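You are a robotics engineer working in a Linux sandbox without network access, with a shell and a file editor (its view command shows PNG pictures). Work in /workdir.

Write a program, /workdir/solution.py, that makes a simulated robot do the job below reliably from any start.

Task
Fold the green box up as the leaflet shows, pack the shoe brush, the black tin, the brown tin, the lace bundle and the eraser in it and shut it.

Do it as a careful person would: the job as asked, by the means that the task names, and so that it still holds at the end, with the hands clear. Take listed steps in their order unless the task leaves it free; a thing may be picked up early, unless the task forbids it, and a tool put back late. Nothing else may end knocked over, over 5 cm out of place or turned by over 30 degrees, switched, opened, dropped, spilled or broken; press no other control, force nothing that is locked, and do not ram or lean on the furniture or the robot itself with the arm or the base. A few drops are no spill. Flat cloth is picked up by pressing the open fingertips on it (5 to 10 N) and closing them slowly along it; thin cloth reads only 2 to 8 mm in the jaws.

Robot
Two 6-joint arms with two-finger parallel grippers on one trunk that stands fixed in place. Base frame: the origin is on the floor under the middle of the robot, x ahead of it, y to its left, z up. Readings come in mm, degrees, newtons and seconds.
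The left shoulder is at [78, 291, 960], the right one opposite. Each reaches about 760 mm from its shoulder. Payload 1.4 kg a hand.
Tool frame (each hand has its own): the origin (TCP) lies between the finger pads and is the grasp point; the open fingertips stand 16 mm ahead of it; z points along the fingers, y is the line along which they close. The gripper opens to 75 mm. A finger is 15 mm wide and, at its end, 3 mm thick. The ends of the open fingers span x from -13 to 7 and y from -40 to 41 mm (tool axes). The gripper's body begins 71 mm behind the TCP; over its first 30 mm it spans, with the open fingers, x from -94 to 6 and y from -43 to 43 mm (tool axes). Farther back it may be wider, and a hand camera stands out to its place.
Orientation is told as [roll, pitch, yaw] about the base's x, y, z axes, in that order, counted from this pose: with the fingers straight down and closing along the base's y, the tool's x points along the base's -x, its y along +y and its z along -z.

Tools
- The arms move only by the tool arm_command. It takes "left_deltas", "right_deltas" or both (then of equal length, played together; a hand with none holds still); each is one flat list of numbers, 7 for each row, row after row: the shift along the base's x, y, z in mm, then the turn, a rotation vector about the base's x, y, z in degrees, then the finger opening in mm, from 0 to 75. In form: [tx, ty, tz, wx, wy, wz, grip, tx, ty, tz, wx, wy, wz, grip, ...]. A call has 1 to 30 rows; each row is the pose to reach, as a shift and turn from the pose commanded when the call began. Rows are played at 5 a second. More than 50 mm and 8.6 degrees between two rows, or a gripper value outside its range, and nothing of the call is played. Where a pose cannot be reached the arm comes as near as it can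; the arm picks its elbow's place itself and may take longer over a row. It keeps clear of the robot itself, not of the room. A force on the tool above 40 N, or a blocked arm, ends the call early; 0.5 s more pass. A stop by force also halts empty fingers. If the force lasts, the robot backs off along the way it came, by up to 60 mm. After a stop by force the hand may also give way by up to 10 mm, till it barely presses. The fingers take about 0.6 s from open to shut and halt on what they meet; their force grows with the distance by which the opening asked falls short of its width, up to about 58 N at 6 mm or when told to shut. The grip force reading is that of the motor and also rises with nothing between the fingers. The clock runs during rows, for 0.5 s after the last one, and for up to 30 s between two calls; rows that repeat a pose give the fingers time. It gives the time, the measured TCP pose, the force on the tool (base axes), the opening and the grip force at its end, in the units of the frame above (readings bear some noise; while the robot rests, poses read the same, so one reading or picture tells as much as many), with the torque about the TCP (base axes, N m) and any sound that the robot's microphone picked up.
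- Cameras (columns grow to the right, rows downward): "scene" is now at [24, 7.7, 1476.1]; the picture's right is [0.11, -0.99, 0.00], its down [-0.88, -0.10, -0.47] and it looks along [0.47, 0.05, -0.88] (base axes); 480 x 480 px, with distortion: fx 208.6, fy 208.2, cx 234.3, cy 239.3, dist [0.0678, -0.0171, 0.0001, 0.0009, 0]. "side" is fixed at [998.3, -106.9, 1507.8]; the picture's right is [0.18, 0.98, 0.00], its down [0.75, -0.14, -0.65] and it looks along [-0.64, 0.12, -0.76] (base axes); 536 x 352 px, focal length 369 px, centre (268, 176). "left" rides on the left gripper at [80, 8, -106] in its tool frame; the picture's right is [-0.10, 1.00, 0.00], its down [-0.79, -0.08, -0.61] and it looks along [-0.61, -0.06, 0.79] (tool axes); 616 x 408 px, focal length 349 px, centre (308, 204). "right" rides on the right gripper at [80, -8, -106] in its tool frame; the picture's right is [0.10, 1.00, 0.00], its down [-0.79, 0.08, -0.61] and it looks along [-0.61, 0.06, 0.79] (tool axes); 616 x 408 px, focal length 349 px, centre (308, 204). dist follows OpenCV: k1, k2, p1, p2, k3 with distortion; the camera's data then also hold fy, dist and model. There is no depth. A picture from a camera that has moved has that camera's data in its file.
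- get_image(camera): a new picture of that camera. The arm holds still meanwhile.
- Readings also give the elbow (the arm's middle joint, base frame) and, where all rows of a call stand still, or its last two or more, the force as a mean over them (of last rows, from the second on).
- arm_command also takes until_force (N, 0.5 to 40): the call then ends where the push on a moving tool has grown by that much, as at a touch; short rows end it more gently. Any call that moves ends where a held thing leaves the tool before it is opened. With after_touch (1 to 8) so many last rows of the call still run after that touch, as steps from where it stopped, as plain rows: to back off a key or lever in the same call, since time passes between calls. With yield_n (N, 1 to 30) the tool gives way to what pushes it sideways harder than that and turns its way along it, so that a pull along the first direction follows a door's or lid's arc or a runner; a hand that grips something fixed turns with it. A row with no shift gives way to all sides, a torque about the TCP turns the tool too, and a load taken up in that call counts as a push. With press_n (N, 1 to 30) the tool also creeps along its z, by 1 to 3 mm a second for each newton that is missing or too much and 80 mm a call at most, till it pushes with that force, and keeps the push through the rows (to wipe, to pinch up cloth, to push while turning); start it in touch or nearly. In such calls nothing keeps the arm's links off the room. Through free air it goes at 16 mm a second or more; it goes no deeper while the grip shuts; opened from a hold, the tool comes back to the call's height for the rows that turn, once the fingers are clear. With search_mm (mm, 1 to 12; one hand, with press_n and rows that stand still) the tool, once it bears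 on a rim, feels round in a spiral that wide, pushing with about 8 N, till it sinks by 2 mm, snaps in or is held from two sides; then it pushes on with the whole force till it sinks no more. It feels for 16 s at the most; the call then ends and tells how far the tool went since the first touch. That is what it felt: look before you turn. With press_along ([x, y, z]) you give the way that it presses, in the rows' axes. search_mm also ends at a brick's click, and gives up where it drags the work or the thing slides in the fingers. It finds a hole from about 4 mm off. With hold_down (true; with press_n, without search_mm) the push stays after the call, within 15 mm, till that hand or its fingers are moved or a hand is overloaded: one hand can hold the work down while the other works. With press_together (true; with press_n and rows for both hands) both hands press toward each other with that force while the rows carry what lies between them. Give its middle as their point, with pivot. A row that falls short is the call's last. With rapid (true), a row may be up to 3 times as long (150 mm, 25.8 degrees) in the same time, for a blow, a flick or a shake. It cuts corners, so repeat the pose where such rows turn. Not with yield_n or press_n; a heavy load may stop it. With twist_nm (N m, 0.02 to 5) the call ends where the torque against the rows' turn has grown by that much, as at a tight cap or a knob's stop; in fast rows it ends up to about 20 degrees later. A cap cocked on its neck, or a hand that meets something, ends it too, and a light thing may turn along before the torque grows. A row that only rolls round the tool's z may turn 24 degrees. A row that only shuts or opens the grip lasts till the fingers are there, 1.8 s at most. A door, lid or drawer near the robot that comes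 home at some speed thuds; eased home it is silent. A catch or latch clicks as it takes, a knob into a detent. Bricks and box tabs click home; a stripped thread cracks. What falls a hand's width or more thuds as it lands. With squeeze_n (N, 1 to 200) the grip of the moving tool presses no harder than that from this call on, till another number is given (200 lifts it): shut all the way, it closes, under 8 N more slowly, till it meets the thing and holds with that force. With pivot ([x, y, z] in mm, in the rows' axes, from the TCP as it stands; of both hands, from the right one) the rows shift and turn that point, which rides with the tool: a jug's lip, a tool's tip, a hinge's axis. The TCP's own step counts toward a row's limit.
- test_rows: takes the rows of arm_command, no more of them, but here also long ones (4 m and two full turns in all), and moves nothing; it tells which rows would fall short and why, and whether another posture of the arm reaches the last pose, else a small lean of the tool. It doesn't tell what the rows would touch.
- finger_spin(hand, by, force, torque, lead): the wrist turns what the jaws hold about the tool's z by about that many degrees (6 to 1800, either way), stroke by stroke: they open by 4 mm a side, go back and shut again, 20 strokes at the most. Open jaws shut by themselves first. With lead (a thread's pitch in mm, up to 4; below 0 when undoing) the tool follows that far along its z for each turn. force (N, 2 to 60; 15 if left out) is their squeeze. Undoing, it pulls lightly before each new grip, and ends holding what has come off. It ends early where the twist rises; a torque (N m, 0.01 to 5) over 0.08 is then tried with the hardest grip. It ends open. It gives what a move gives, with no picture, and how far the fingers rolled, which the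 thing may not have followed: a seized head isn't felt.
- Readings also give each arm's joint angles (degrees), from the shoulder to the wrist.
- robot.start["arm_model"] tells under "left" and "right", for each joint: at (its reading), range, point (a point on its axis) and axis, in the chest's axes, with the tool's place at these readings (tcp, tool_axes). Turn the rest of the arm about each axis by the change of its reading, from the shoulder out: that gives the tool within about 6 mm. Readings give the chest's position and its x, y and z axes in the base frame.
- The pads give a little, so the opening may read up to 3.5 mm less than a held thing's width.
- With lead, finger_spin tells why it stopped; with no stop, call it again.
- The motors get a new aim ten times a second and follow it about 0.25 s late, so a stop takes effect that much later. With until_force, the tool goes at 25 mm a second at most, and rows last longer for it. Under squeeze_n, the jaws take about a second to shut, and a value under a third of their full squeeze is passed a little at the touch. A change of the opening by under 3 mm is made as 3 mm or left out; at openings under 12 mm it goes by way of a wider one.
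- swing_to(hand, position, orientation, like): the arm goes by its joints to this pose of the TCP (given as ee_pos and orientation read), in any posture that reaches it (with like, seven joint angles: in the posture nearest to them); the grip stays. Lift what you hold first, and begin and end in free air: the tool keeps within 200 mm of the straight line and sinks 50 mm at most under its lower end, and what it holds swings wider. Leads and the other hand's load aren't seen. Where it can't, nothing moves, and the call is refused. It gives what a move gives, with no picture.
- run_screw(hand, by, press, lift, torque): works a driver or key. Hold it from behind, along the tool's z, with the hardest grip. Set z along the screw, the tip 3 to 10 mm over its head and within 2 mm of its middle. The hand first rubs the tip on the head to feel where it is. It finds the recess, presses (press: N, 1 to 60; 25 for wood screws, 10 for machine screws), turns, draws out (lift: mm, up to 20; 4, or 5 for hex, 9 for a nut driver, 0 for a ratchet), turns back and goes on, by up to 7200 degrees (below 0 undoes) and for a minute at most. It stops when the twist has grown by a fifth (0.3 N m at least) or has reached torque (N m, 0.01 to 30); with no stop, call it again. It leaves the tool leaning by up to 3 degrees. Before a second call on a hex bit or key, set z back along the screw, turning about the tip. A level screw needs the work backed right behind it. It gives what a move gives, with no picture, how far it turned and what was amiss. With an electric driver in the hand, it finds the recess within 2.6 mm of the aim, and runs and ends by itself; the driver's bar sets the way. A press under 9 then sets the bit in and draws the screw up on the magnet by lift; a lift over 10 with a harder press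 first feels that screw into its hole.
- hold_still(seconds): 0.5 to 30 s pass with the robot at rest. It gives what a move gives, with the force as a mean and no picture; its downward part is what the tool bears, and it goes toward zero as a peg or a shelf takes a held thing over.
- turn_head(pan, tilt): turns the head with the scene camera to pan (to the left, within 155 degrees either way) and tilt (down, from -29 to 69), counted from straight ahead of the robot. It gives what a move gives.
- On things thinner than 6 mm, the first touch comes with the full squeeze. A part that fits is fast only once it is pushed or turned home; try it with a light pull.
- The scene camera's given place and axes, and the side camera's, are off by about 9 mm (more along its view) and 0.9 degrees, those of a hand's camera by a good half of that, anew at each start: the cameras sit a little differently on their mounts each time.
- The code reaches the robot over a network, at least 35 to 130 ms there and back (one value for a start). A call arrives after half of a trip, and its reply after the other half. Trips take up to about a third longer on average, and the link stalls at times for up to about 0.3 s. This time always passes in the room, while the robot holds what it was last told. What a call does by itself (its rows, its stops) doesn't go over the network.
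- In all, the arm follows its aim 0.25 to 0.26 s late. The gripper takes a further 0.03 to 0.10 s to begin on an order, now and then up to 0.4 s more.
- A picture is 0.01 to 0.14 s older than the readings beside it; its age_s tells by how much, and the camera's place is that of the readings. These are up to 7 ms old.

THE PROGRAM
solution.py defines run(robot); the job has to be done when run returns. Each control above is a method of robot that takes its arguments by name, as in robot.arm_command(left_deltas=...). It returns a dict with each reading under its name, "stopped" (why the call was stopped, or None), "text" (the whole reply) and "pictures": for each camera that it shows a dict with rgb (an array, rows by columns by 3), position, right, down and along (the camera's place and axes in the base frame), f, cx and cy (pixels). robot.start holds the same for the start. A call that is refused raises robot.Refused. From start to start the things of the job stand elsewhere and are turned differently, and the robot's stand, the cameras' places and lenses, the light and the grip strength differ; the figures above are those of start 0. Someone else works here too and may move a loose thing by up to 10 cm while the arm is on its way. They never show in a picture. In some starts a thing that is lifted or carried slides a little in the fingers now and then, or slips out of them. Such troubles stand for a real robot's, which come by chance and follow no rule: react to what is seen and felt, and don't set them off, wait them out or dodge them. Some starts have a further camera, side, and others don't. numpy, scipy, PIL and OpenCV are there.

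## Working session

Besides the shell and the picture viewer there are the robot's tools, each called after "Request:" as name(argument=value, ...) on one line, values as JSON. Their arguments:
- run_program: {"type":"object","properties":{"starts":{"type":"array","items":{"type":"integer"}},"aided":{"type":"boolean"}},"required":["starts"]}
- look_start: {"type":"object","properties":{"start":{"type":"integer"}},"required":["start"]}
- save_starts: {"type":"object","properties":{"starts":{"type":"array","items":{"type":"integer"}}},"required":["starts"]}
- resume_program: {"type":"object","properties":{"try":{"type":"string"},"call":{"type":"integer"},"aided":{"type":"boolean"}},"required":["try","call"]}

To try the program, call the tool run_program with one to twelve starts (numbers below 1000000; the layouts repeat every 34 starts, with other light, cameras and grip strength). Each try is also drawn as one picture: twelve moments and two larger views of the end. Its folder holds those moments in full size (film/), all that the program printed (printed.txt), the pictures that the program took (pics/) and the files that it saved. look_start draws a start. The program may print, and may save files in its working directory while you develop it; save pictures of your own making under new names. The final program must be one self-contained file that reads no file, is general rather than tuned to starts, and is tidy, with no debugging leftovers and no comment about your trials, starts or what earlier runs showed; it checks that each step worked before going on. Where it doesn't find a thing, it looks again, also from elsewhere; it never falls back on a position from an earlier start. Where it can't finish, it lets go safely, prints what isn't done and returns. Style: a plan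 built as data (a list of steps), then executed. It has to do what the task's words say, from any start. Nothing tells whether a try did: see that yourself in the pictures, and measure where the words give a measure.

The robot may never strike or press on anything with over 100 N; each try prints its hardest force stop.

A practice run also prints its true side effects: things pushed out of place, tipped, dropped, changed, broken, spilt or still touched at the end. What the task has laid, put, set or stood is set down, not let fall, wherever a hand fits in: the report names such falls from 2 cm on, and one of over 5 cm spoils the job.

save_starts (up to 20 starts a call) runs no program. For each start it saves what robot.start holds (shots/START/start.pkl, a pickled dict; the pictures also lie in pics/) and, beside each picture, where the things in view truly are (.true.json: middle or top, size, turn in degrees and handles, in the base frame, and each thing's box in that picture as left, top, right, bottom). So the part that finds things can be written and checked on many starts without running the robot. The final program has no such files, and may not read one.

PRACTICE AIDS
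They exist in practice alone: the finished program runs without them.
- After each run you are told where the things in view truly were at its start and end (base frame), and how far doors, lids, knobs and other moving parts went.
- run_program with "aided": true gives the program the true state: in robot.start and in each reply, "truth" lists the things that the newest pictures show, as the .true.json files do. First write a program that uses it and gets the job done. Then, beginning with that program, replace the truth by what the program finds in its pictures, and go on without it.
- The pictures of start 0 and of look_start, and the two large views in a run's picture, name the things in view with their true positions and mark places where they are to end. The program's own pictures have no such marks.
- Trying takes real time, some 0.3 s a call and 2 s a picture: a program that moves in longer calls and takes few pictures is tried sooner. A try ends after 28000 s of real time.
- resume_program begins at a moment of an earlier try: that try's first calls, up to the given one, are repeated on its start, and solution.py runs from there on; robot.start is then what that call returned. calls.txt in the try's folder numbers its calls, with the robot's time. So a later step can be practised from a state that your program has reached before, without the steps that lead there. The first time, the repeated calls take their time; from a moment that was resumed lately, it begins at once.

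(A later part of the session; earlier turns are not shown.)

```bash
cd /workdir && cat src/j_job.py src/k_plan.py
```

```text
# ---------------------------------------------------------------- the steps

# Where the free hand may press the box down (u, v, height).
FRONT_SPOTS = [(u, v, CARD) for u in (-60, -20, 20, 60) for v in (-40, 0, 40)]
TRAY_SPOTS = [(u, v, CARD) for u in (-45, 0, 45) for v in (-35, 10)]
RIM_SPOTS = [(u, v, 54.5) for u in (-101.5, 101.5) for v in (-60, -30, 20)]
SHUT_SPOTS = [spot for spot in RIM_SPOTS if spot[1] < 0] + [(u, -89, 56) for u in (-90, -60, 60, 90)]


class Job(Packer):
    """The steps of the leaflet. Each leaves in `box` what it expects; a look afterwards tells how it went."""

    def __init__(self, robot):
        super().__init__(robot)
        self.felt = {"tabs": False, "box": False}   # whether these were heard or felt to go home

    def touch(self, hand):
        """Press on the blank's base in postures that differ much; gives the readings and the points of the tool that touch."""
        room, _, spots, turns = self.holds(hand, [(0, -50, CARD), (0, 50, CARD)], -9 * Z, [self.box])
        good = (room > room.max(initial=0) - 10) & (PRESSES[turns, 2, 2] < -.85)
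        holds, touches = list(zip(spots[good], turns[good])), []
        postures = [hand.posture(pressing(self.box, hold, height=40))[0] for hold in holds]
        for _ in range(2 * bool(holds)):
            i = cdist(postures, [hand.target]).argmax() if touches else cdist(postures, [hand.target]).argmin()
            self.travel({hand: (postures[i], 0)})
            with contextlib.suppress(Trouble):
                self.press({hand: holds[i]}, 9)
                touches.append((hand.actual() - hand.misreading(hand.read), PRESS_TIPS[holds[i][1]]))
            self.lift_off({hand: holds[i]})
        self.stand_back()
        return touches

    def measure(self):
        """Find the blank and the furniture, and measure the arms and the cameras on the blank."""
        self.note_furniture(self.find_box())
        views = {hand: self.study(hand) for hand in self.hands}
        self.stand_back()
        before, scene = self.box, self.picture("scene")
        if norm(settle(before, scene).where - before.where) > 5 or min(map(len, views.values())) < 5:
            raise Trouble("the blank was not seen well, or has been moved")
        self.box = calibrate(views, dict.fromkeys(self.hands, ()), before)
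        self.box = calibrate(views, {hand: self.touch(hand) for hand in self.hands}, before)
        locate(scene, self.box)
        eye, axes = scene.given
        self.head = (scene.eye - eye) @ axes, axes.T @ scene.axes
        self.note_furniture(scene)

    def get_ready(self):
        for _ in range(4):
            try:
                self.measure()
                self.see()
                return self.find_board()
            except Trouble as trouble:
                print(f"getting ready: {trouble}")
                self.back_off()
        raise Trouble("could not get ready")

    def start(self, make, spots, press, need=12):
        """Begin the best of some moves, after shifting the box if the hands have too little room where it stands."""
        moves = make(self.box)
        score, *choice = self.choose(moves, self.box.where, spots, press)
        if score < need:
            better, place = self.survey(moves, spots, press)
            if better > score + 3:
                self.shift(place)
                score, *choice = self.choose(make(self.box), self.box.where, spots, press)
        return self.begin(*choice, press)

    def shift(self, place):
        """Slide the flat blank to a place, or lead it there by a wall, with a new grip whenever the wrist runs out."""
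        if max(self.box.folds["left"], self.box.folds["right"]) < 70:
            self.slide(place)
            return self.look()
        for _ in range(4):
            here, course = self.box.where, self.course(place, 25)
            for share in (1, .6, .35):
                moves = carry_moves(self.box, [(where, {}) for where in course[:int(share * len(course)) + 2]])
                if self.choose(moves, here)[0] > 8:
                    break
            self.carry(moves)
            self.look()
            if share == 1:
                return

    def pinch(self, hand, move, thickness):
        self.work(hand, move.parts["meet"], 12)
        self.grasp(hand, 0, squeeze_n=200)
        if abs(hand.opening - thickness + 1) > thickness / 2.2:
            raise Trouble("the fingers did not get hold of the card")

    def let_go(self, hand, move):
        self.carrying, self.box = False, move.boxes[-1]
        self.work(hand, move.parts["open"], rest=3, squeeze_n=200)
        self.work(hand, move.parts["away"], 14)
        self.unhold()

    def carry(self, moves):
        hand, move = self.begin(*self.choose(moves, self.box.where)[1:])
        self.pinch(hand, move, 10 if "front" in move.touches else CARD)
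        self.carrying = True
        if len(move.parts["there"]) > 1:
            self.work(hand, move.parts["there"], 14)
            self.wait(8)
        self.work(hand, move.parts["back"], 14, rest=2)
        if norm(hand.lag()) > 20:
            reached = cdist(hand.solve(*move.keys[:2]), [hand.actual()]).argmin()
            self.box = Box(*move.keys[4][reached].where, move.boxes[-1].folds)
            raise Trouble("the box is caught on something")
        self.let_go(hand, move)

    def lift(self, make, spots):
        hand, move = self.start(make, spots, 15, 14)
        count, shift = sum(part.startswith("lift") for part in move.parts), 0
        for stage in range(count):
            sink, lift = move.parts[f"sink {stage}"], move.parts[f"lift {stage}"]
            self.work(hand, sink, 8, shift)
            if sink[-1][3].any():
                shift -= hand.lag() * Z
            self.work(hand, move.parts[f"meet {stage}"], 8, shift)
            self.work(hand, lift, 5.5, shift)
            if stage == count - 1:
                self.insist(hand, lift[-1], shift)
                self.wait(8)
            elif norm(hand.lag()) > 24:
                raise Trouble("the finger slipped off the card's edge")
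            self.work(hand, move.parts[f"ease {stage}"], 9, shift)
        self.box = move.boxes[-1]
        self.work(hand, move.parts["away"], 14)
        self.unhold()

    def insist(self, hand, waypoint, shift):
        """Push harder while the card holds the finger back."""
        p, R, grip, wrench = waypoint
        for _ in range(3):
            force = norm(wrench[:3])
            behind = dot(hand.lag(), wrench[:3]) / force
            if behind < 3 or force > 12:
                break
            wrench = wrench * (1 + min(.4 * behind, 3.5) / force)
            self.work(hand, [(p, R, grip, wrench)], 5, shift, rest=2)

    def fold(self, make, spots, press, need=12):
        hand, move = self.start(make, spots, press, need)
        if "meet" in move.parts:
            self.pinch(hand, move, CARD)
        self.work(hand, move.parts["fold"], 9)
        self.wait(8)
        self.work(hand, move.parts["ease"], 12)
        self.let_go(hand, move)

    def start_side(self, name):
        hand, move = self.start(lambda box: span_moves(box, name), None, 0)
        self.work(hand, move.parts["press"], 4, rest=2)
        self.work(hand, move.parts["squeeze"], rest=7, squeeze_n=14)
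        self.work(hand, move.parts["lift"], 5)
        self.wait(5)
        self.work(hand, move.parts["ease"])
        self.let_go(hand, move)

    def raise_side(self, name):
        inward = -PANELS[name][1][0]
        self.lift(lambda box: side_moves(box, name), [(inward * u, v, CARD) for u in (0, 40) for v in (-60, -20, 20, 60)])

    def fold_ear(self, name):
        locked = self.box.folds["front"] > 80
        rows = (0, 50, 118, 190) if "front" in name else (0, -50) if locked else (0, -50, -118)
        spots = [(u, v, CARD) for u in (-65, -20, 20, 65) for v in rows] + (SHUT_SPOTS if locked else [])
        self.fold(lambda box: ear_moves(box, name), spots, 8)

    def raise_front(self, _):
        squeeze = (8.5, 7, 9.5, 6)[self.tried["front"] % 4]
        self.tried["front"] += 1
        self.lift(lambda box: front_moves(box, squeeze), FRONT_SPOTS)

    def roll_over(self, hand, push):
        """Push the front wall's flap over the ears, easing off each time that it catches on them."""
        self.work(hand, push[:13], 6)
        (p, R, grip, wrench), goal = push[11], 13
        for _ in range(20):
            self.work(hand, [push[goal]], 6)
            behind = -hand.lag()[2]
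            if behind > 6.5:
                self.work(hand, [(p, R, grip, .3 * wrench)], 6)
            elif goal == len(push) - 1:
                return
            goal = min(goal + (behind < 11), len(push) - 1)
        raise Trouble("the flap does not get past the ears")

    def lock_front(self, _):
        hand, move = self.start(roll_moves, FRONT_SPOTS, 15)
        if "push" in move.parts:
            self.roll_over(hand, move.parts["push"])
        self.work(hand, move.parts["roll"], 6)
        self.work(hand, move.parts["pinch"], 6, rest=4)
        for _ in range(2):
            if hand.opening > 10.5 or hand.lag()[2] < -8:
                self.work(hand, move.parts["sink"], 6, rest=4)
                self.work(hand, move.parts["pinch"], 6, rest=4)
        if not 6 < hand.opening < 18:
            raise Trouble("the fingers did not get hold of the front wall")
        self.box, other = move.boxes[-1], self.other(hand)
        self.unhold()
        ridge = self.helper(hand, move, self.box.where, {})[1]
        if not ridge:
            raise Trouble("the other hand finds no room to press the ridge")
        ridge = ridge.anew(self.box)
        self.travel({other: other.posture(ridge.ways[0])}, parking=False)
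        press, harder = ridge.parts["press"], ridge.parts["harder"]
        for waypoints, inward in ((press, 0), (harder, 0), *((press + harder, inward) for inward in (-4, 4, -7))):
            if not self.clicks:
                self.grasp(hand, 0)
                self.work(other, waypoints, 5, inward * self.box.R[:, 1], rest=3)
                self.grasp(hand, 20)
        self.felt["tabs"] = self.clicks > 0
        self.work(hand, move.parts["away"], 12)
        self.work(other, ridge.parts["away"], 10)

    def tipping_plan(self, starts, brush=0):
        """The best score, start and move for tipping the tray from one of these places.

        A course gives the box's place at the start, when it is tipped and at the end: it slides meanwhile, so that
        neither the tray nor the lid nor the hand meets anything. The lid may brush things by so many mm as it springs up.
        """
        box, random = self.box, self.random
        progress, folds = tipping(box)
        shapes = [box.folded(f) for f in folds]

        def places(courses, steps):
            return interp1d(range(3), courses, axis=1)(progress[steps])

        def clear(courses):
            free = 25 - norm(np.diff(courses, axis=1, prepend=box.where + 0 * courses[:, :1]) * [1, 1, 2]).sum(1) / 100
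            for k in range(len(shapes) - 1, -1 if len(starts) > 1 else 2, -1):
                good = free > 0
                free[good] = np.minimum(free[good], 3 * self.space([shapes[k]], places(courses[good], k), brush * (1 < progress[k] < 2)))
            return free

        def rate(courses, hand, move):
            scores = self.rate(hand, move, places(courses, np.clip(move.kept - 3, 0, len(shapes) - 1)))[0]
            return np.minimum(scores * .6 ** self.tried[move.name], clear(courses) if len(courses) < 99 else room)

        legs = random.normal(size=(5000, 3, 3)) * [60, 80, 35] * random.uniform(size=(5000, 3, 1)) * [[0], [2], [1.5]]
        courses = random.choice(starts, 5000)[:, None] + np.cumsum(legs, 1)
        for leg, shape in enumerate((shapes[(progress <= 1).sum() - 1], shapes[-1]), 1):   # every other course is led over free places
            free = box.where + random.uniform(-1, 1, (12000, 3)) * [240, 300, 130]
            free = np.r_[free[self.space([shape], free) > 3], [box.where]]
            courses[::2, leg] = free[cKDTree(free * [1, 1, 3]).query(courses[::2, leg] * [1, 1, 3])[1]]
        room = clear(courses)
        courses, room = (part[np.argsort(-np.minimum(room, 12), kind="stable")[:250]] for part in (courses, room))
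        moves = carry_moves(box, [(box.where, f) for f in folds], range(-45, 46, 15), (-60, -35, 0, 35, 60))
        for move in moves:
            move.kept = np.r_[0, 2:len(move.ways) - 2:2, len(move.ways) - 1]
        rated = [(rate(courses, hand, move), hand, move) for move in moves for hand in self.hands]
        found = []
        for scores, hand, move in sorted(rated, key=lambda r: -r[0].max())[:6]:
            course = courses[scores.argmax()]
            for size in (25, 20, 14, 10, 6, 4):
                near = np.r_[[course], course + size * random.normal(size=(50, 3, 3)) * [1, 1, .4] * [[len(starts) > 1], [1], [1]]]
                scores = rate(near, hand, move)
                course = near[scores.argmax()]
            start, course = course[0], list(zip(places(course[None], slice(None))[0], folds))
            move = carrying(Box(*start, box.folds), course, *move.arguments[1:])
            found.append((min(scores.max(), self.choose([move], start)[0]), start, move))
        return max(found, key=lambda plan: plan[0])

    def raise_back(self, _):
        """Tip the tray onto its back wall, after shifting it if there is too little room for that where it stands."""
        score, _, move = self.tipping_plan(self.box.where[None])
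        place = None
        for brush, need in ((0, 10), (15, 3), (30, 3)):
            if score < need:
                plan = self.tipping_plan(self.places(self.box.where, 190, 400), brush)
                if plan[0] > score + 3:
                    score, place, move = plan
        if place is not None:
            self.shift(place)
        self.carry([move.anew(self.box)])

    def raise_lid(self, _):
        hand, move = self.start(swing_moves, TRAY_SPOTS + RIM_SPOTS, 12)
        self.work(hand, move.parts["push"], 14)
        self.wait(8)
        self.box = move.boxes[-1]
        self.work(hand, move.parts["ease"] + move.parts["away"], 16)
        self.unhold()

    def fold_wing(self, name):
        self.fold(lambda box: wing_moves(box, name), TRAY_SPOTS, 11, 9)

    def fold_tuck(self, _):
        self.fold(tuck_moves, TRAY_SPOTS + RIM_SPOTS, 12)

    def arrange(self, names):
        """Choose how the goods go into the tray, and shift the tray if the hands cannot fill it where it stands."""
        box = self.box
        choices = ARRANGEMENTS if len(names) == len(GOODS) else [self.arrangement]

        def plan(place, slots):
            return self.rate_arrangement(slots, names, Box(*place, box.folds)) - norm((place - box.where) * [1, 1, 3]) / 120, place, slots

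        def best(plans):
            return max(plans, key=lambda plan: plan[0])

        here = there = best(plan(box.where, slots) for slots in choices)
        for size in (190, 190, 190, 60, 30):
            if there[0] < 17 - size / 100 and here[0] < 13.5:
                places = self.places(box.where if size > 100 else there[1], size, 200)[:20]
                there = best([there] + [plan(place, choices[i % len(choices)] if size > 100 else there[2]) for i, place in enumerate(places)])
                there = best(plan(there[1], slots) for slots in choices)
        _, place, self.arrangement = there if there[0] > here[0] + .5 else here
        if place is not box.where:
            self.shift(place)

    def pack(self, name):
        self.find_goods([other for other in GOODS if other not in self.goods or other == name])
        self.furnish()
        if not self.packed(name):
            names = [other for other in GOODS if other == name or not self.packed(other, 8)]
            if len(names) < len(GOODS):
                self.arrangement = {**self.arrangement, name: self.vacancy(name)}
            self.draw_near(name)
            self.arrange(names)
            self.put(name)

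    def hook(self, hand, waypoints):
        """Lead the tuck down behind the front wall; each time that it lands on the ridge, push it farther in."""
        for farther in (0, 5, 10):
            shift = farther * self.box.R[:, 1]
            self.work(hand, waypoints, 7, shift, rest=3, squeeze_n=13)
            if hand.lag()[2] > -9:
                return
            self.work(hand, waypoints[::-1], 10, shift, rest=3)
        raise Trouble("the tuck does not go behind the front wall")

    def shut(self, _):
        if CURLED < self.box.folds["lid"] <= SHUT:
            self.fold_tuck(_)
            self.look(LID)
        hand, move = self.start(shut_moves, SHUT_SPOTS, 12)
        other, parts = self.other(hand), move.parts
        try:
            self.work(hand, parts.get("meet", []) + parts["over"], 12, rest=3)
            if norm(hand.lag()) > 24:
                raise Trouble("the lid does not follow the fingers")
            self.box = move.boxes[move.held - 1]
            self.unhold()
            self.travel({other: self.aside(other, move.swept(hand), move.keys[4])}, parking=False)
            if "hook" in parts:
                self.hook(hand, parts["hook"])
                self.work(hand, parts["down"], 7, rest=2)
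        except Trouble:
            if "hook" in parts:   # the open fingers let the lid come up before they leave it
                self.box = self.box.folded(dict(back=50, lid=50))
                parts = move.anew(self.box).parts
                way_back = parts["over"][::-1] + parts["meet"] + parts["near"]
                self.grasp(hand, 75)
                self.work(hand, way_back[cdist([p for p, *_ in way_back], [hand.at(0 * Z)]).argmin():], 12)
            raise
        self.work(hand, parts["press"], 8, rest=2)
        self.wait(8)
        self.box, self.felt["box"] = move.boxes[-1], hand.lag()[2] > -8
        self.work(hand, parts["away"], 10, squeeze_n=200)

    def back_off(self):
        """Let go, and draw the hands back from what they touch; shut fingers that hold the box down leave last."""
        self.carrying = False
        for hand in sorted(self.hands, key=lambda hand: -hand.opening):
            if self.hold and hand is self.hold[0]:
                self.tried[hand.name, self.hold[1][1]] += 1
                self.hold = None
            p, R = hand.pose(hand.actual())
            grip = min(hand.opening + 18, 75) if hand.opening > .8 or hand.grip else 0
            near = self.box and self.clearance(hand, hand.actual(), grip, self.box.blocks()) < 15
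            for out in (unit(Z - 2 * R[:, 2]), -R[:, 2], Z) if near else ():
                with contextlib.suppress(Trouble):
                    self.work(hand, [(p, R, grip, np.zeros(6))], rest=3, squeeze_n=200)
                    self.work(hand, [(p + 55 * out, R, grip, np.zeros(6))], 12)
                    break
        self.hold = None
# ---------------------------------------------------------------- the plan

# A folding step is done when each panel of its goal stands at least at that angle. Loose panels may be moved by it too,
# and it builds on the steps for the things that it needs.
Step = collections.namedtuple("Step", "words action thing goal loose needs", defaults=({}, [], []))
PLAN = [
    *(step for side in ("right", "left") for step in (
        Step(f"bend the {side} side off the table", Job.start_side, side, {side: 5}),
        Step(f"raise the {side} side", Job.raise_side, side, {side: 82}, family(side)))),
    *(Step(f"fold the {ear} in", Job.fold_ear, ear, {ear: 78}) for ear in FRONT_EARS + BACK_EARS[:1]),
    Step("raise the front wall", Job.raise_front, "front", {"front": 35}, ["inner"], FRONT_EARS),
    Step("roll the front wall over its ears and lock it", Job.lock_front, "tabs", {"front": 82}, ["inner"] + BACK_EARS),
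    Step("fold the left back ear in", Job.fold_ear, BACK_EARS[1], {BACK_EARS[1]: 78}),
    Step("raise the back wall", Job.raise_back, "back", {"back": 17}, ["lid"] + BACK_EARS, BACK_EARS),
    Step("raise the lid", Job.raise_lid, "lid", {"lid": 11}, LID),
    *(Step(f"fold the {wing} in", Job.fold_wing, wing, {wing: 85}, LID) for wing in WINGS),
    Step("fold the tuck in", Job.fold_tuck, "tuck", {"tuck": 62}, LID),
    *(Step(f"pack the {name}", Job.pack, name) for name in GOODS),
    Step("shut the lid", Job.shut, "box", {"back": 80, "lid": 83}, LID + WINGS, [*WINGS, "tuck", *GOODS]),
]
ATTEMPTS = 8
SLACK = 8   # by so many degrees or mm a finished step may miss its goal before it is done again


def done(job, step, leeway):
    if step.thing in GOODS:
        return job.packed(step.thing, leeway)
    felt = job.felt.get(step.thing, True) or leeway > 1
    return felt and all(job.box.folds[name] >= least - leeway for name, least in step.goal.items())


def inspect(job, steps):
    """Look at what these steps were to bring about."""
    job.look([name for step in steps for name in step.goal], [name for step in steps for name in step.loose])
    with contextlib.suppress(Trouble):
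        job.find_goods([step.thing for step in steps if step.thing in GOODS])


def carry_out(job, step):
    """Try a step till a look shows that it is done, after making good what it builds on."""
    needs = [earlier for earlier in PLAN if earlier.thing in step.needs]
    for attempt in range(ATTEMPTS + 1):
        try:
            if attempt:
                inspect(job, [step])
            if done(job, step, max(attempt - 2, 0) if attempt < ATTEMPTS else SLACK):
                return
            if attempt == ATTEMPTS:
                break
            if needs and not (attempt and all(done(job, earlier, SLACK) for earlier in needs)):
                inspect(job, needs)
                for earlier in needs:
                    if not done(job, earlier, SLACK):
                        carry_out(job, earlier)
            step.action(job, step.thing)
        except Trouble as trouble:
            print(f"{step.words}: {trouble}")
            job.back_off()
    raise Trouble(f"could not {step.words}")


def run(robot):
    job, steps = Job(robot), list(PLAN)
    try:
        job.get_ready()
        while steps:
            carry_out(job, steps[0])
            steps.pop(0)
    except (Trouble, robot.Refused) as trouble:
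        print(f"Stopped: {trouble}. Not done: {'; '.join(step.words for step in steps)}.")
        job.back_off()
    with contextlib.suppress(Trouble, robot.Refused):
        job.stand_back()
```

```bash
cd /workdir && sed -n 150,230p src/e_sight.py && cat src/d_motion.py
```

```text
            better = max([best] + [best + step * slide for slide in slides], key=rating)
            if better is best:
                break
            best = better
        step //= 2
    return box.changed(best)


def fit(box, pictures, freedom, reaches=(12, 12, 8, 8, 5, 5, 3, 3)):
    """The box, and each camera, moved within their freedom onto the edges.

    Also gives the share of marks that found an edge, and the doubt that is left about each fold.
    """
    count = len(freedom)
    priors, change = np.concatenate([freedom] + [picture.doubt for picture in pictures]) ** -2., np.zeros(count)
    for reach in reaches:
        matrix = np.diag(priors)
        vector, found = -priors * np.concatenate([change] + [picture.slip for picture in pictures]), []
        for i, picture in enumerate(pictures):
            offsets, moves, _ = picture.edges(box.changed(change), reach)
            weighted = moves.T * .4 / (1 + (offsets / max(reach / 3, 1)) ** 2) / max(reach / 4, 1) ** 2
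            columns = np.r_[:count, count + 6 * i:count + 6 * i + 6]
            matrix[np.ix_(columns, columns)] += weighted @ moves
            vector[columns] += weighted @ np.nan_to_num(offsets, posinf=0)
            picture.certainty = (weighted @ moves)[count:, count:]
            found.append(abs(offsets) < 2)
        step = np.linalg.solve(matrix, vector)
        change += step[:count]
        for picture, twist in zip(pictures, step[count:].reshape(-1, 6)):
            picture.nudge(twist)
    found = np.concatenate(found)
    return box.changed(change), found.sum() / (len(found) + 10), dict(zip(PANELS, np.diag(np.linalg.inv(matrix))[3:] ** .5))


def scan(box, pictures, names, expected):
    """The box with these folds at the angles, out of all, that suit the pictures best; and how clear each choice is.

    A fold is also tried with the next one turning back as far, which leaves the panels beyond it pointing as they did.
    """
    def rating(now):
        total = -sum(min(abs(now.folds[name] - expected.folds[name]) / 4, 5) for name in names)
        for picture in pictures:
            offsets, _, beyond = picture.edges(now, 3)
            total += ((1.1 + .7 * beyond) * np.exp(-(offsets / 2.5) ** 2) - .8).sum() + picture.agreement(now) / 6
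        return total

    def turned(name, turn):
        creases = ("top", "inner") if name == "inner" else (name,)   # these two lie so close that they bend as one
        return dict.fromkeys(creases, (sum(box.folds[crease] for crease in creases) + turn) / len(creases))

    leads = {}
    for name in names:
        choices = [(turn, folds) for turn in range(-200, 201, 4) for folds in [turned(name, turn)]
                   if not turn or (-66 if "ear" in name else -6) < folds[name] < 104]
        for other in [other for other in names if other in family(name)[1:] and PANELS[other][1] @ PANELS[name][1] > 0][:1]:
            choices += [(turn, {**folds, **turned(other, -turn)}) for turn, folds in choices if -6 < turned(other, -turn)[other] < 104]
        turns, ratings = np.array([(turn, rating(box.folded(folds))) for turn, folds in choices]).T
        best = ratings.argmax()
        box, leads[name] = box.folded(choices[best][1]), ratings[best] - ratings[abs(turns - turns[best]) > 12].max()
    return box, leads


def freedom(shift, turn, fold=.01, loose=()):
    return np.array([shift, shift, turn, .01] + [15 if name in loose else fold for name in list(PANELS)[1:]])


def refine(starts, pictures, names, expected):
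    """The best fit from one of these boxes with these folds left free: its share, the box, its doubts and the pictures as moved."""
    fits = [(*fit(box, moved, freedom(6, 2, 1, names)), moved) for box in starts for moved in [list(map(copy.copy, pictures))]]
    box, share, doubts, pictures = max(fits, key=lambda found: found[1])
    for _ in range(2 * bool(names)):
        before, (box, leads) = box, scan(box, pictures, names, expected)
        jump = max(abs(box.folds[name] - before.folds[name]) for name in names)
        box, share, doubts = fit(box, pictures, freedom(6, 2, 1, names), (5, 3, 3))
        doubts.update({name: max(doubts[name], 10 - lead) for name, lead in leads.items()})
        if jump < 5:
            break
    return share, box, doubts, pictures


def locate(picture, box):
# ---------------------------------------------------------------- moving

BEAM = (np.array([42, 0, 847.]), np.eye(3), np.array([122, 440, 48.]))   # the robot's own cross beam
MAST = (np.array([-45, 0, 1200.]), np.eye(3), np.array([30, 30, 310.]))
COLUMN = (np.array([0, 0, 700.]), np.eye(3), np.array([85, 85, 100.]))
TABLETOP = (np.array([400, 0, TABLE - 500]), np.eye(3), np.array([900, 900, 500.]))
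FINGERS = 2 * len(FINGER_BALLS)
HAND = FINGERS + len(BODY_BALLS)


def distances(points, blocks):
    """The distance from each point to the nearest block."""
    middles, axes, halves = (np.array(part) for part in zip(*blocks))
    middles, axes, found = np.einsum("bi,bij->bj", middles, axes), np.concatenate(axes, 1), []
    for some in np.array_split(points.reshape(-1, 3), points.size // 3000 + 1):
        beyond = np.maximum(abs((some @ axes).reshape(-1, *middles.shape) - middles) - halves, 0)
        found.append(np.einsum("pbi,pbi->pb", beyond, beyond).min(-1))
    return np.sqrt(np.concatenate(found)).reshape(points.shape[:-1])


def pierces(a, b, blocks):
    """Whether the lines from a to b pass through any of the blocks."""
    met = False
    for middle, axes, half in blocks:
        shares = (half * [[-1], [1]] - ((a - middle) @ axes)[..., None, :]) / (((b - a) @ axes)[..., None, :] + 1e-9)
        met |= np.maximum(shares.min(-2).max(-1), 0) < np.minimum(shares.max(-2).min(-1), 1)
    return met


def gaps(balls, blocks):
    return distances(balls, blocks) - RADII[:balls.shape[-2]]


def tucked(balls):
    """How far the hand stays from its own upper arm and its shoulder."""
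    shoulder = 2 * balls[..., -1:, :] - balls[..., -2:-1, :]
    arm = np.concatenate([balls[..., -3:, :], shoulder, shoulder - 45 * Z], -2)
    apart = norm(balls[..., FINGERS:HAND, None, :] - arm[..., None, :, :]).min(-1)
    return (apart - RADII[FINGERS:HAND]).min(-1) - RADII[-1]


def between(balls, others):
    """The distance from each pose of one arm to the nearest of the other arm's poses."""
    b = others.reshape(-1, 3)
    nearest = [(cdist(part.reshape(-1, 3), b) - np.resize(RADII, len(b))).min(-1).reshape(len(part), len(RADII))
               for part in np.array_split(balls, len(balls) // 100 + 1)]
    return (np.concatenate(nearest) - RADII).min(-1)


def way(p, R, grip, force=(0, 0, 0), tip=TIP, moment=(0, 0, 0)):
    """A waypoint: the tool's point tip is at p and exerts a force and a moment there."""
    lever = R @ tip
    return p - lever, R, grip, np.r_[force, moment + cross(lever / 1000, np.asarray(force))]


class Hand(Arm):
    """An arm with what it was last told and what it last read."""

    def __init__(self, name, start):
        super().__init__(name, start)
        self.friction = np.array([.2, .5, .5, .45, .35, .3])   # how far a joint stays behind its command
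        self.grip, self.wrench, self.heading = start[name + "_grip_width"], np.zeros(6), np.zeros(6)
        self.parked = np.array([15 if name == "left" else -15, -100, 95, 85, 0, 0.])
        self.snags = []   # postures that the robot would not go on from
        self.note(start)
        self.let_be()

    def note(self, reply):
        self.read = self.angles(*tool_pose(reply, self.name))
        self.opening = reply[self.name + "_grip_width"]

    def let_be(self):
        """Take the pose that is read as the one commanded."""
        self.command = self.read
        self.stay()

    def stay(self):
        """Take the pose that the arm has got to as the one that it is meant to have."""
        self.target, self.wrench, self.heading = self.actual(), np.zeros(6), np.zeros(6)

    def actual(self):
        """The true angles now."""
        load = self.command - self.read
        load = (load - np.clip(load, -self.friction, self.friction)) / SOFTNESS
        return self.read + self.misreading(self.read) - FLEX * load

    def at(self, tip=TIP):
        p, R = self.pose(self.actual())
        return p + R @ tip

    def posture(self, waypoint):
        """The angles and the opening at a waypoint."""
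        return self.solve(*waypoint[:2]), waypoint[2]

    def lag(self):
        """How far the TCP stays behind where it is meant to be."""
        return self.pose(self.target)[0] - self.pose(self.actual())[0]

    def line(self, waypoints, step=30, turn=6.):
        """The rows (angles, opening, wrench) that lead straight through the waypoints."""
        rows, (p0, R0), grip0, wrench0 = [], self.pose(self.target), self.grip, self.wrench
        for p, R, grip, wrench in waypoints:
            w = rotvec(R @ R0.T)
            n = int(max(norm(p - p0) / step, norm(w) / turn, norm((wrench - wrench0)[:3]) / 3.1) + 1)
            t = np.arange(1, n + 1)[:, None] / n
            rows += zip(self.solve(p0 + (p - p0) * t, rot(w * t) @ R0), grip0 + (grip - grip0) * t[:, 0],
                        wrench0 + (wrench - wrench0) * t)
            p0, R0, grip0, wrench0 = p, R, grip, wrench
        if min(self.room(row[0]) for row in rows) < -1:
            raise Trouble(f"the {self.name} hand cannot reach that")
        return rows

    def commands(self, rows):
        """The angles to command for these rows, with the joints' give and friction allowed for.

        A force is cut down if its command would lie so far off that the arm counts as blocked.
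        """
        out = []
        for a, self.grip, self.wrench in rows:
            self.heading = np.clip(self.heading + (a - self.target) / .15, -1, 1)
            self.target = a
            aims = self.aim(a, np.array([0 * a, self.torques(a, self.wrench)]))
            share = 100 / max(norm(np.subtract(*self.chain(aims)[0])), 100)
            aim = aims[0] + share * (aims[1] - aims[0]) + self.friction * self.heading
            out.append(np.r_[np.clip(aim, self.low + .3, self.high - .3), self.grip])
        return out


class Body:
    """Both arms, and the way to the robot."""

    def __init__(self, robot):
        self.robot, self.reply = robot, robot.start
        self.hands = self.left, self.right = Hand("left", robot.start), Hand("right", robot.start)
        self.furniture, self.box = [BEAM, MAST], None
        self.carrying, self.clicks = False, 0

    def other(self, hand):
        return self.right if hand is self.left else self.left

    def take_in(self, reply):
        self.reply = reply
        self.clicks += sum(line.count("click") for line in reply["text"].split("\n") if line.startswith("heard"))
        for hand in self.hands:
            hand.note(reply)

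    def wait(self, seconds):
        self.take_in(self.robot.hold_still(seconds=seconds))

    def play(self, tracks, **options):
        """Play rows for one hand or both. Card that comes and goes between open fingers is no reason to stop."""
        count = max(map(len, tracks.values()))
        commands = np.array([h.commands(tracks[h] + tracks[h][-1:] * (count - len(tracks[h]))) if h in tracks
                             else [np.r_[h.command, h.grip]] * count for h in self.hands])
        while commands.size:
            commands = np.concatenate([[[np.r_[h.command, c[0, 6]]] for h, c in zip(self.hands, commands)], commands], 1)
            commands, deltas = self.subdivided(commands), {}
            for hand, c in zip(self.hands, commands[:, :31]):
                p, R = hand.chain(c[:, :6])[:2]
                deltas[hand.name + "_deltas"] = np.c_[p - p[0], rotvec(R @ R[0].T), np.clip(c[:, 6], 0, 75)][1:].ravel().tolist()
                hand.command = c[-1, :6]
            self.take_in(self.robot.arm_command(**deltas, **options))
            stopped = self.reply["stopped"] or ""
            short = [hand for hand in self.hands if self.fell_short(hand, not stopped)]
            if "left the tool" in stopped and not self.carrying and not short:
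                for hand in self.hands:
                    hand.command = hand.read
                row = re.search(r"row (\d+)", stopped)
                commands = commands[:, min(int(row[1]) if row else 30, 30, commands.shape[1] - 1):]
            elif stopped or short:
                for hand in self.hands:
                    hand.let_be() if stopped or hand in short else hand.stay()
                for hand in short:
                    hand.snags.append(hand.target)
                raise Trouble(f"a move was cut short: {stopped or 'a pose is out of reach'}")
            else:
                commands = commands[:, 31:]

    def subdivided(self, commands):
        """The commands of both hands, with more of them put in where a row would be too long."""
        while True:
            poses = [hand.chain(c[:, :6])[:2] for hand, c in zip(self.hands, commands)]
            sizes = np.max([np.maximum(norm(np.diff(p, axis=0)) / 46, norm(rotvec(R[1:] @ R[:-1].swapaxes(1, 2))) / 8)
                            for p, R in poses], 0)
            if sizes.max() < 1.04:
                return commands
            times = np.concatenate([[0]] + [i + np.linspace(0, 1, int(size) + 2)[1:] for i, size in enumerate(sizes)])
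            commands = interp1d(range(commands.shape[1]), commands, axis=1)(times)

    def fell_short(self, hand, finished):
        """Whether the last call could not bring a hand near to where it was sent."""
        told = " ".join(line for line in self.reply["text"].split("\n") if line.startswith(hand.name) and "out of reach" in line)
        return finished and abs(hand.command - hand.read).max() > 22 or any(
            float(mm) > 12 or float(degrees) > 7 for mm, degrees in re.findall(r"short by ([\d.]+) mm and ([\d.]+)", told))

    def move(self, ways, step=30, turn=6., rest=1, **options):
        """Move one hand or both straight through their waypoints."""
        tracks = {hand: hand.line(waypoints, step, turn) for hand, waypoints in ways.items()}
        self.play({hand: rows + rows[-1:] * rest for hand, rows in tracks.items()}, **options)

    def grasp(self, hand, grip, **options):
        self.play({hand: [(hand.target, grip, hand.wrench)] * 5}, **options)

    def clearance(self, hand, a, grip, blocks, others=None):
        """How far an arm in these postures stays from the furniture, the table, the blocks and the other arm."""
        balls = hand.balls(a, grip)
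        free = np.minimum(gaps(balls, self.furniture + [TABLETOP] + blocks).min(-1), tucked(balls) - 10)
        for snag in hand.snags:
            free = np.minimum(free, 2 * norm(a - snag) - 20)
        return free if others is None else np.minimum(free, between(balls, others) - 10)

    def route(self, hand, start, goal, width, blocks, others):
        """The postures on the shortest of many detours that keeps clear of everything, if there is one."""
        weights = np.array([1, 1, 1, .8, .7, .6])

        def raised(a, height):
            p, R = hand.pose(a)
            return hand.solve(p + height * Z, R)

        def through(stops):
            legs = [np.linspace(a, b, int(abs((b - a) * weights).max() / 3) + 2)[1:] for a, b in zip(stops, stops[1:])]
            return np.concatenate(legs)

        def routes():
            yield [start, goal]
            random = np.random.default_rng(0)
            ups, downs = ([raised(a, height) for height in (0, 40, 90, 160, 240)] for a in (start, goal))
            ups, downs = ([a for a in these if hand.room(a) > 0] or these[:1] for these in (ups, downs))
            detours = (start + goal) / 2 + random.normal(size=(160, 6)) * [35, 25, 25, 20, 20, 20] - [0, 15, 0, 0, 0, 0]
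            found = [[start, a, b, goal] for a, b in itertools.product(ups, downs)]
            found += [[start, random.choice(ups[:3]), a, random.choice(downs[:3]), goal] for a in detours if hand.room(a) > 0]
            yield from sorted(found, key=lambda stops: abs(np.diff(stops, axis=0) * weights).max(1).sum())

        ends = self.clearance(hand, np.array([start, goal]), width, blocks, others)
        best, best_margin = None, -99
        for stops in routes() if between(hand.balls(goal, width)[None], others)[0] > 0 else ():
            path = through(stops)
            gone = np.arange(1, len(path) + 1)
            wanted = np.minimum(np.minimum(ends[0] + 3 * gone - 4, ends[1] + 3 * gone[::-1] - 4), 30)
            free = self.clearance(hand, path, width, blocks, others)
            margin = (free - wanted).min()
            if margin > best_margin and (free > np.minimum(wanted, 8) - 4).all():
                best, best_margin = list(path[:-1][1::2]) + [goal, goal], margin
            if margin >= 0:
                break
        return best

    def follow(self, hand, path, grip):
        if abs(path[-1] - hand.target).max() > .1 or grip != hand.grip:
            rows, snags = [(a, grip, np.zeros(6)) for a in [hand.target, *path]], len(hand.snags)
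            try:
                self.play({hand: rows[1:]})
            except Trouble:
                if len(hand.snags) > snags:   # the way that it came leads out again
                    self.play({hand: rows[cdist(path, [hand.target]).argmin()::-1][:5]})
                raise
            if (abs(hand.command - hand.read) > hand.friction + .4).any():
                hand.command = hand.read + .6 * hand.friction * hand.heading
                self.play({hand: [(path[-1], grip, np.zeros(6))] * 2})

    def travel(self, goals, blocks=None, parking=True):
        """Bring one hand or both through free air, each to its posture and opening; if need be, hands are parked first."""
        blocks = (self.box.blocks() if self.box else []) if blocks is None else blocks
        parks, known = {hand: (hand.parked, hand.grip) for hand in self.hands}, {}
        for parked, order in itertools.product([(), *zip(self.hands), self.hands, self.hands[::-1]] if parking else [()],
                                               itertools.permutations(goals)):
            now, legs = {hand: (hand.target, hand.opening) for hand in self.hands}, []
            for hand, (goal, grip) in [(hand, parks[hand]) for hand in parked] + [(hand, goals[hand]) for hand in order]:
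                other, (start, opening) = self.other(hand), now[hand]
                key = hand, *start, *goal, *now[other][0]
                if key not in known:
                    known[key] = self.route(hand, start, goal, max(grip, opening), blocks, other.balls(*now[other]))
                if known[key] is None:
                    break
                now[hand], legs = (goal, grip), legs + [(hand, known[key], grip)]
            else:
                for leg in legs:
                    self.follow(*leg)
                return
        raise Trouble("the hands find no clear way")
```

```bash
cd /workdir && cat tools/dry.py tools/fake.py | head -150; grep -n "def swing" -A32 src/h_strokes.py
```

```text
"""dry run against an ideal robot: python3 tools/dry.py START..."""
from dv import *
from fake import Fake
_act=Hand.actual
Hand.actual=lambda h: getattr(h,'target',None) if hasattr(h,'target') else _act(h)
class Dry(Job):
    def __init__(s,n):
        r=Fake(n);super().__init__(r);T=s.T=things(r.start);g=T['green box'];s.box=Box(*g['centre'][:2],g['yaw']);s.out=[]
        s.note_furniture(s.picture('scene'));s.find_board();s.stand_back()
    def find_goods(s,names):
        for n in names:
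            t=s.T[n]
            if n not in s.goods: s.goods[n]=False,np.r_[t['centre'][:2],749.],t['yaw']+90*(n=='eraser')
    def spot(s,*a): return True
    def see(s,*a): return 1,dict.fromkeys(PANELS,1),[]
    def picture(s,n):
        r=super().picture(n)
        return r
    def grasp(s,h,g,**o): super().grasp(h,g,**o);h.opening=60 if g==50 else g or s.width
    def pinch(s,h,m,t): s.width=t-1;super().pinch(h,m,t)
    def start_side(s,n): s.width=60;super().start_side(n)
    def fetch(s,n,slot): r=super().fetch(n,slot);s.width=r[1];s.out.append(f'{r[0].name[0]}{s.transfer(n,slot,s.box,s.lying())[0]:.0f}/{np.degrees(np.arccos(-r[2][1][2,2])):.0f}');return r
    def work(s,h,w,*a,**k):
        super().work(h,w,*a,**k)
        if k.get('rest')==4: h.opening=8.5
    def choose(s,*a): s.last=r=super().choose(*a);return r
    def begin(s,h,m,*a):
        s.out.append(f'{h.name[0] if h else "-"}{s.last[0]:.0f}');return super().begin(h,m,*a)
    def shift(s,p): s.out.append('>%d,%d,%d'%tuple(p-s.box.where));super().shift(p)
def go(n,B=None,steps=None,save=None):
    B=B or Dry(n);t00=time.process_time()
    for i,st in enumerate(PLAN):
        if steps and i not in steps: continue
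        if save: pickle.dump({k:v for k,v in B.__dict__.items() if k not in('last',)},open(f'/tmp/dry_{n}_{i}.pkl','wb'))
        B.out=[];t=time.process_time()
        try:
            for k in range(3):
                if not done(B,st,0):
                    try: st.action(B,st.thing)
                    except Trouble as e:
                        if k==2: raise
                        B.out.append(f'!{str(e)[-22:]}');B.back_off()
                    B.clicks=i>7;B.felt=dict(tabs=i>7,box=i>19);B.look(st.goal,st.loose)
        except Exception as e:
            print(f'{i}:',*B.out,'FAIL',repr(e) if not isinstance(e,Trouble) else e,B.box.where.round(),end=' ');break
        print(f'{i}:',*B.out,f'({time.process_time()-t:.0f})' if time.process_time()-t>25 else '',end='| ',flush=True)
    print('cpu',round(time.process_time()-t00),'rows',B.robot.rows//2,'MB',__import__('resource').getrusage(0).ru_maxrss//1024);return B
def load(n,i):
    B=Dry.__new__(Dry);B.__dict__.update(pickle.load(open(f'/tmp/dry_{n}_{i}.pkl','rb')))
    B.__dict__.setdefault('felt',dict(tabs=i>8,box=False));B.goods={k:v if len(v)==3 else (False,*v) for k,v in B.goods.items()};return B
if __name__=='__main__':
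    for n in sys.argv[1:]: print(n,end=') ');go(int(n),save=True)
"""dry run of solution.py against an ideal robot: python3 tools/fake.py START"""
import sys,pickle,json,glob,os,time,numpy as np
from scipy.spatial.transform import Rotation as Rot
class Fake:
    class Refused(Exception): pass
    def __init__(s,n):
        s.start=pickle.load(open(f'/workdir/shots/{n}/start.pkl','rb'));T={}
        for f in glob.glob(f'/workdir/shots/{n}/pics/*.true.json'):
            t=json.load(open(f));t=t['things'] if isinstance(t,dict) else t;T.update({x['name']:x for x in t})
        s.start['truth']=list(T.values());s.st=dict(s.start,text='',stopped=None);s.rows=0
    def arm_command(s,**k):
        s.st=dict(s.st)
        for h in('left','right'):
            if h+'_deltas' in k:
                d=np.array(k[h+'_deltas']).reshape(-1,7);assert len(d)<=30;s.rows+=len(d)
                assert np.linalg.norm(np.diff(np.r_[[[0,0,0]],d[:,:3]],axis=0),axis=1).max()<50
                s.st[h+'_ee_pos']=list(s.st[h+'_ee_pos']+d[-1,:3]);s.st[h+'_grip_width']=d[-1,6]
                s.st[h+'_orientation']=list((Rot.from_rotvec(d[-1,3:6],degrees=True)*Rot.from_euler('xyz',s.st[h+'_orientation'],degrees=True)).as_euler('xyz',degrees=True))
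        s.st['time_s']=-1.;return s.st
    def get_image(s,camera): return dict(pictures={camera:s.start['pictures'][camera]},truth=s.start['truth'])
    def hold_still(s,seconds): return s.st
    def turn_head(s,**k): return s.st
if __name__=='__main__':
    os.makedirs('/tmp/f',exist_ok=True);os.chdir('/tmp/f');g={'__name__':'sol'};exec(open('/workdir/solution.py').read(),g);g['Dev'].save=lambda s:0
    r=Fake(int(sys.argv[1]));t=time.time();g['run'](r);print('rows',r.rows,'cpu',time.time()-t)
306:def swinging(box, leaf, spot, flip, slant, lean, end):
307-    """The pad of an open finger pushes the lid up and over by its far edge, and lets it spring back."""
308-    R = box.R @ rot(lean * X) @ attitude(-Z * cos(slant) + X * sin(slant), flip * X)
309-    side, spot, backward = np.sign(dot(R[:, 1], box.R[:, 1])), np.array([*spot, -CARD / 2]), box.R[:, 1]
310-    move = Move(family("back") + ["base"], abs(slant) / 10 + (60 - end) / 4)
311-
312-    def push(part, back, lid, load=0., shift=0):
313-        now = box.folded(dict(back=back, lid=lid))
314-        p, tip = now.on(leaf, spot), np.array([0, side * 37.5, -4])
315-        if back + lid > 90 + lean:
316-            p, tip = now.on(leaf, spot - 20 * Y), tip + 20 * Z
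317-        move.add(part, now, p + shift, R, 75, folding_force(now, "lid", p, load * .3), tip)
318-
319-    back, lid = box.folds["back"], box.folds["lid"]
320-    push("near", back, lid, shift=12 * backward - 45 * R[:, 2])
321-    push("push", back, lid, shift=12 * backward)
322-    for t in np.linspace(0, 1, 9):
323-        push("push", back + (90 - back) * t, lid + 13 * t, .8 * t ** .5)
324-    for angle in spread(lid + 13, end, 8)[1:]:
325-        push("push", 90, angle, 1)
326-    for t in np.linspace(0, 1, 9)[1:]:
327-        push("ease", 90 - 45 * t, end + (settled(end) - 3 - end) * t, .8 * (1 - t))
328-    push("away", 45, settled(end) - 3, shift=20 * backward)
329-    push("away", 45, settled(end) - 3, shift=20 * backward + 45 * Z)
330-    return move
331-
332-
333:def swing_moves(box):
334-    return [swinging(box, "tuck", (u, 362), flip, slant, lean, end) for u in (-60, 0, 60) for flip in (1, -1)
335-            for slant in (-20, 0, 20) for lean in (-20, 0) for end in (60, 40)]
336-
337-
338-def wing_moves(box, name):
339-    """Near the end of the fold only slanted fingers have room between the wing and the lid."""
340-    s = PANELS[name][1][0]
341-    return [pinching(box, name, (s * 136, 289), -90 - s * slant, flip, top, {**steady, "tuck": -25 * (top > 140)}, ["tuck", "lid"])
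342-            for top, flip, slants in ((162, -s, (8, 20, 35, 60)), (162, s, (24, 40, 60)), (100, -s, (0, 30, 50)), (100, s, (0, 20)))
343-            for slant in slants for steady in ({}, {"back": 65}, {"back": 85}) if top > min(box.folds[name] / .595 + 20, 150)]
344-
345-
346-def tuck_moves(box):
347-    """A lid that stands curled is bent back meanwhile, or its wings would catch on the back ears."""
348-    steadies = [{"back": 12, "lid": 12}] if box.folds["lid"] > CURLED else [{}, {"back": 24}]
349-    return [pinching(box, "tuck", (side * u, 345), side * slant - 90, flip, top, steady) for flip in (1, -1) for side in (1, -1)
350-            for u, slant in ((-40, 40), (0, 40), (0, 15), (40, 20)) for top in (130, 116) for steady in steadies]
351-
352-
353-@stroke
354-def shutting(box, u, flip, slant, lean):
355-    """One finger pushes the lid over and down; the other one bends the tuck in, so that it goes behind the front wall."""
356-    move = Move(family("back") + ["base"], abs(slant) / 10)
357-    back, lid, tuck = (box.folds[name] for name in ("back", "lid", "tuck"))
358-    depth = 45   # how far from the tuck's crease the fingertip touches the lid
359-
360-    def push(part, back, lid, tilt, grip, bend=tuck, backward=0, down=None, off=0, up=0):
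361-        now = box.folded(dict(back=back, lid=lid, tuck=bend))
362-        R = box.R @ rot(tilt * X) @ attitude(-Z * cos(slant) + X * sin(slant), flip * X)
363-        side, inset = np.sign(dot(R[:, 1], box.R[:, 1])), depth * (back + lid < 90 + tilt)
364-        p = now.on("lid", (u, 317.5 - depth + inset, -CARD / 2 - 2 * (not inset)))
365-        force = folding_force(now, "lid", p, .25) if down is None else box.R @ [0, backward, -down]
```

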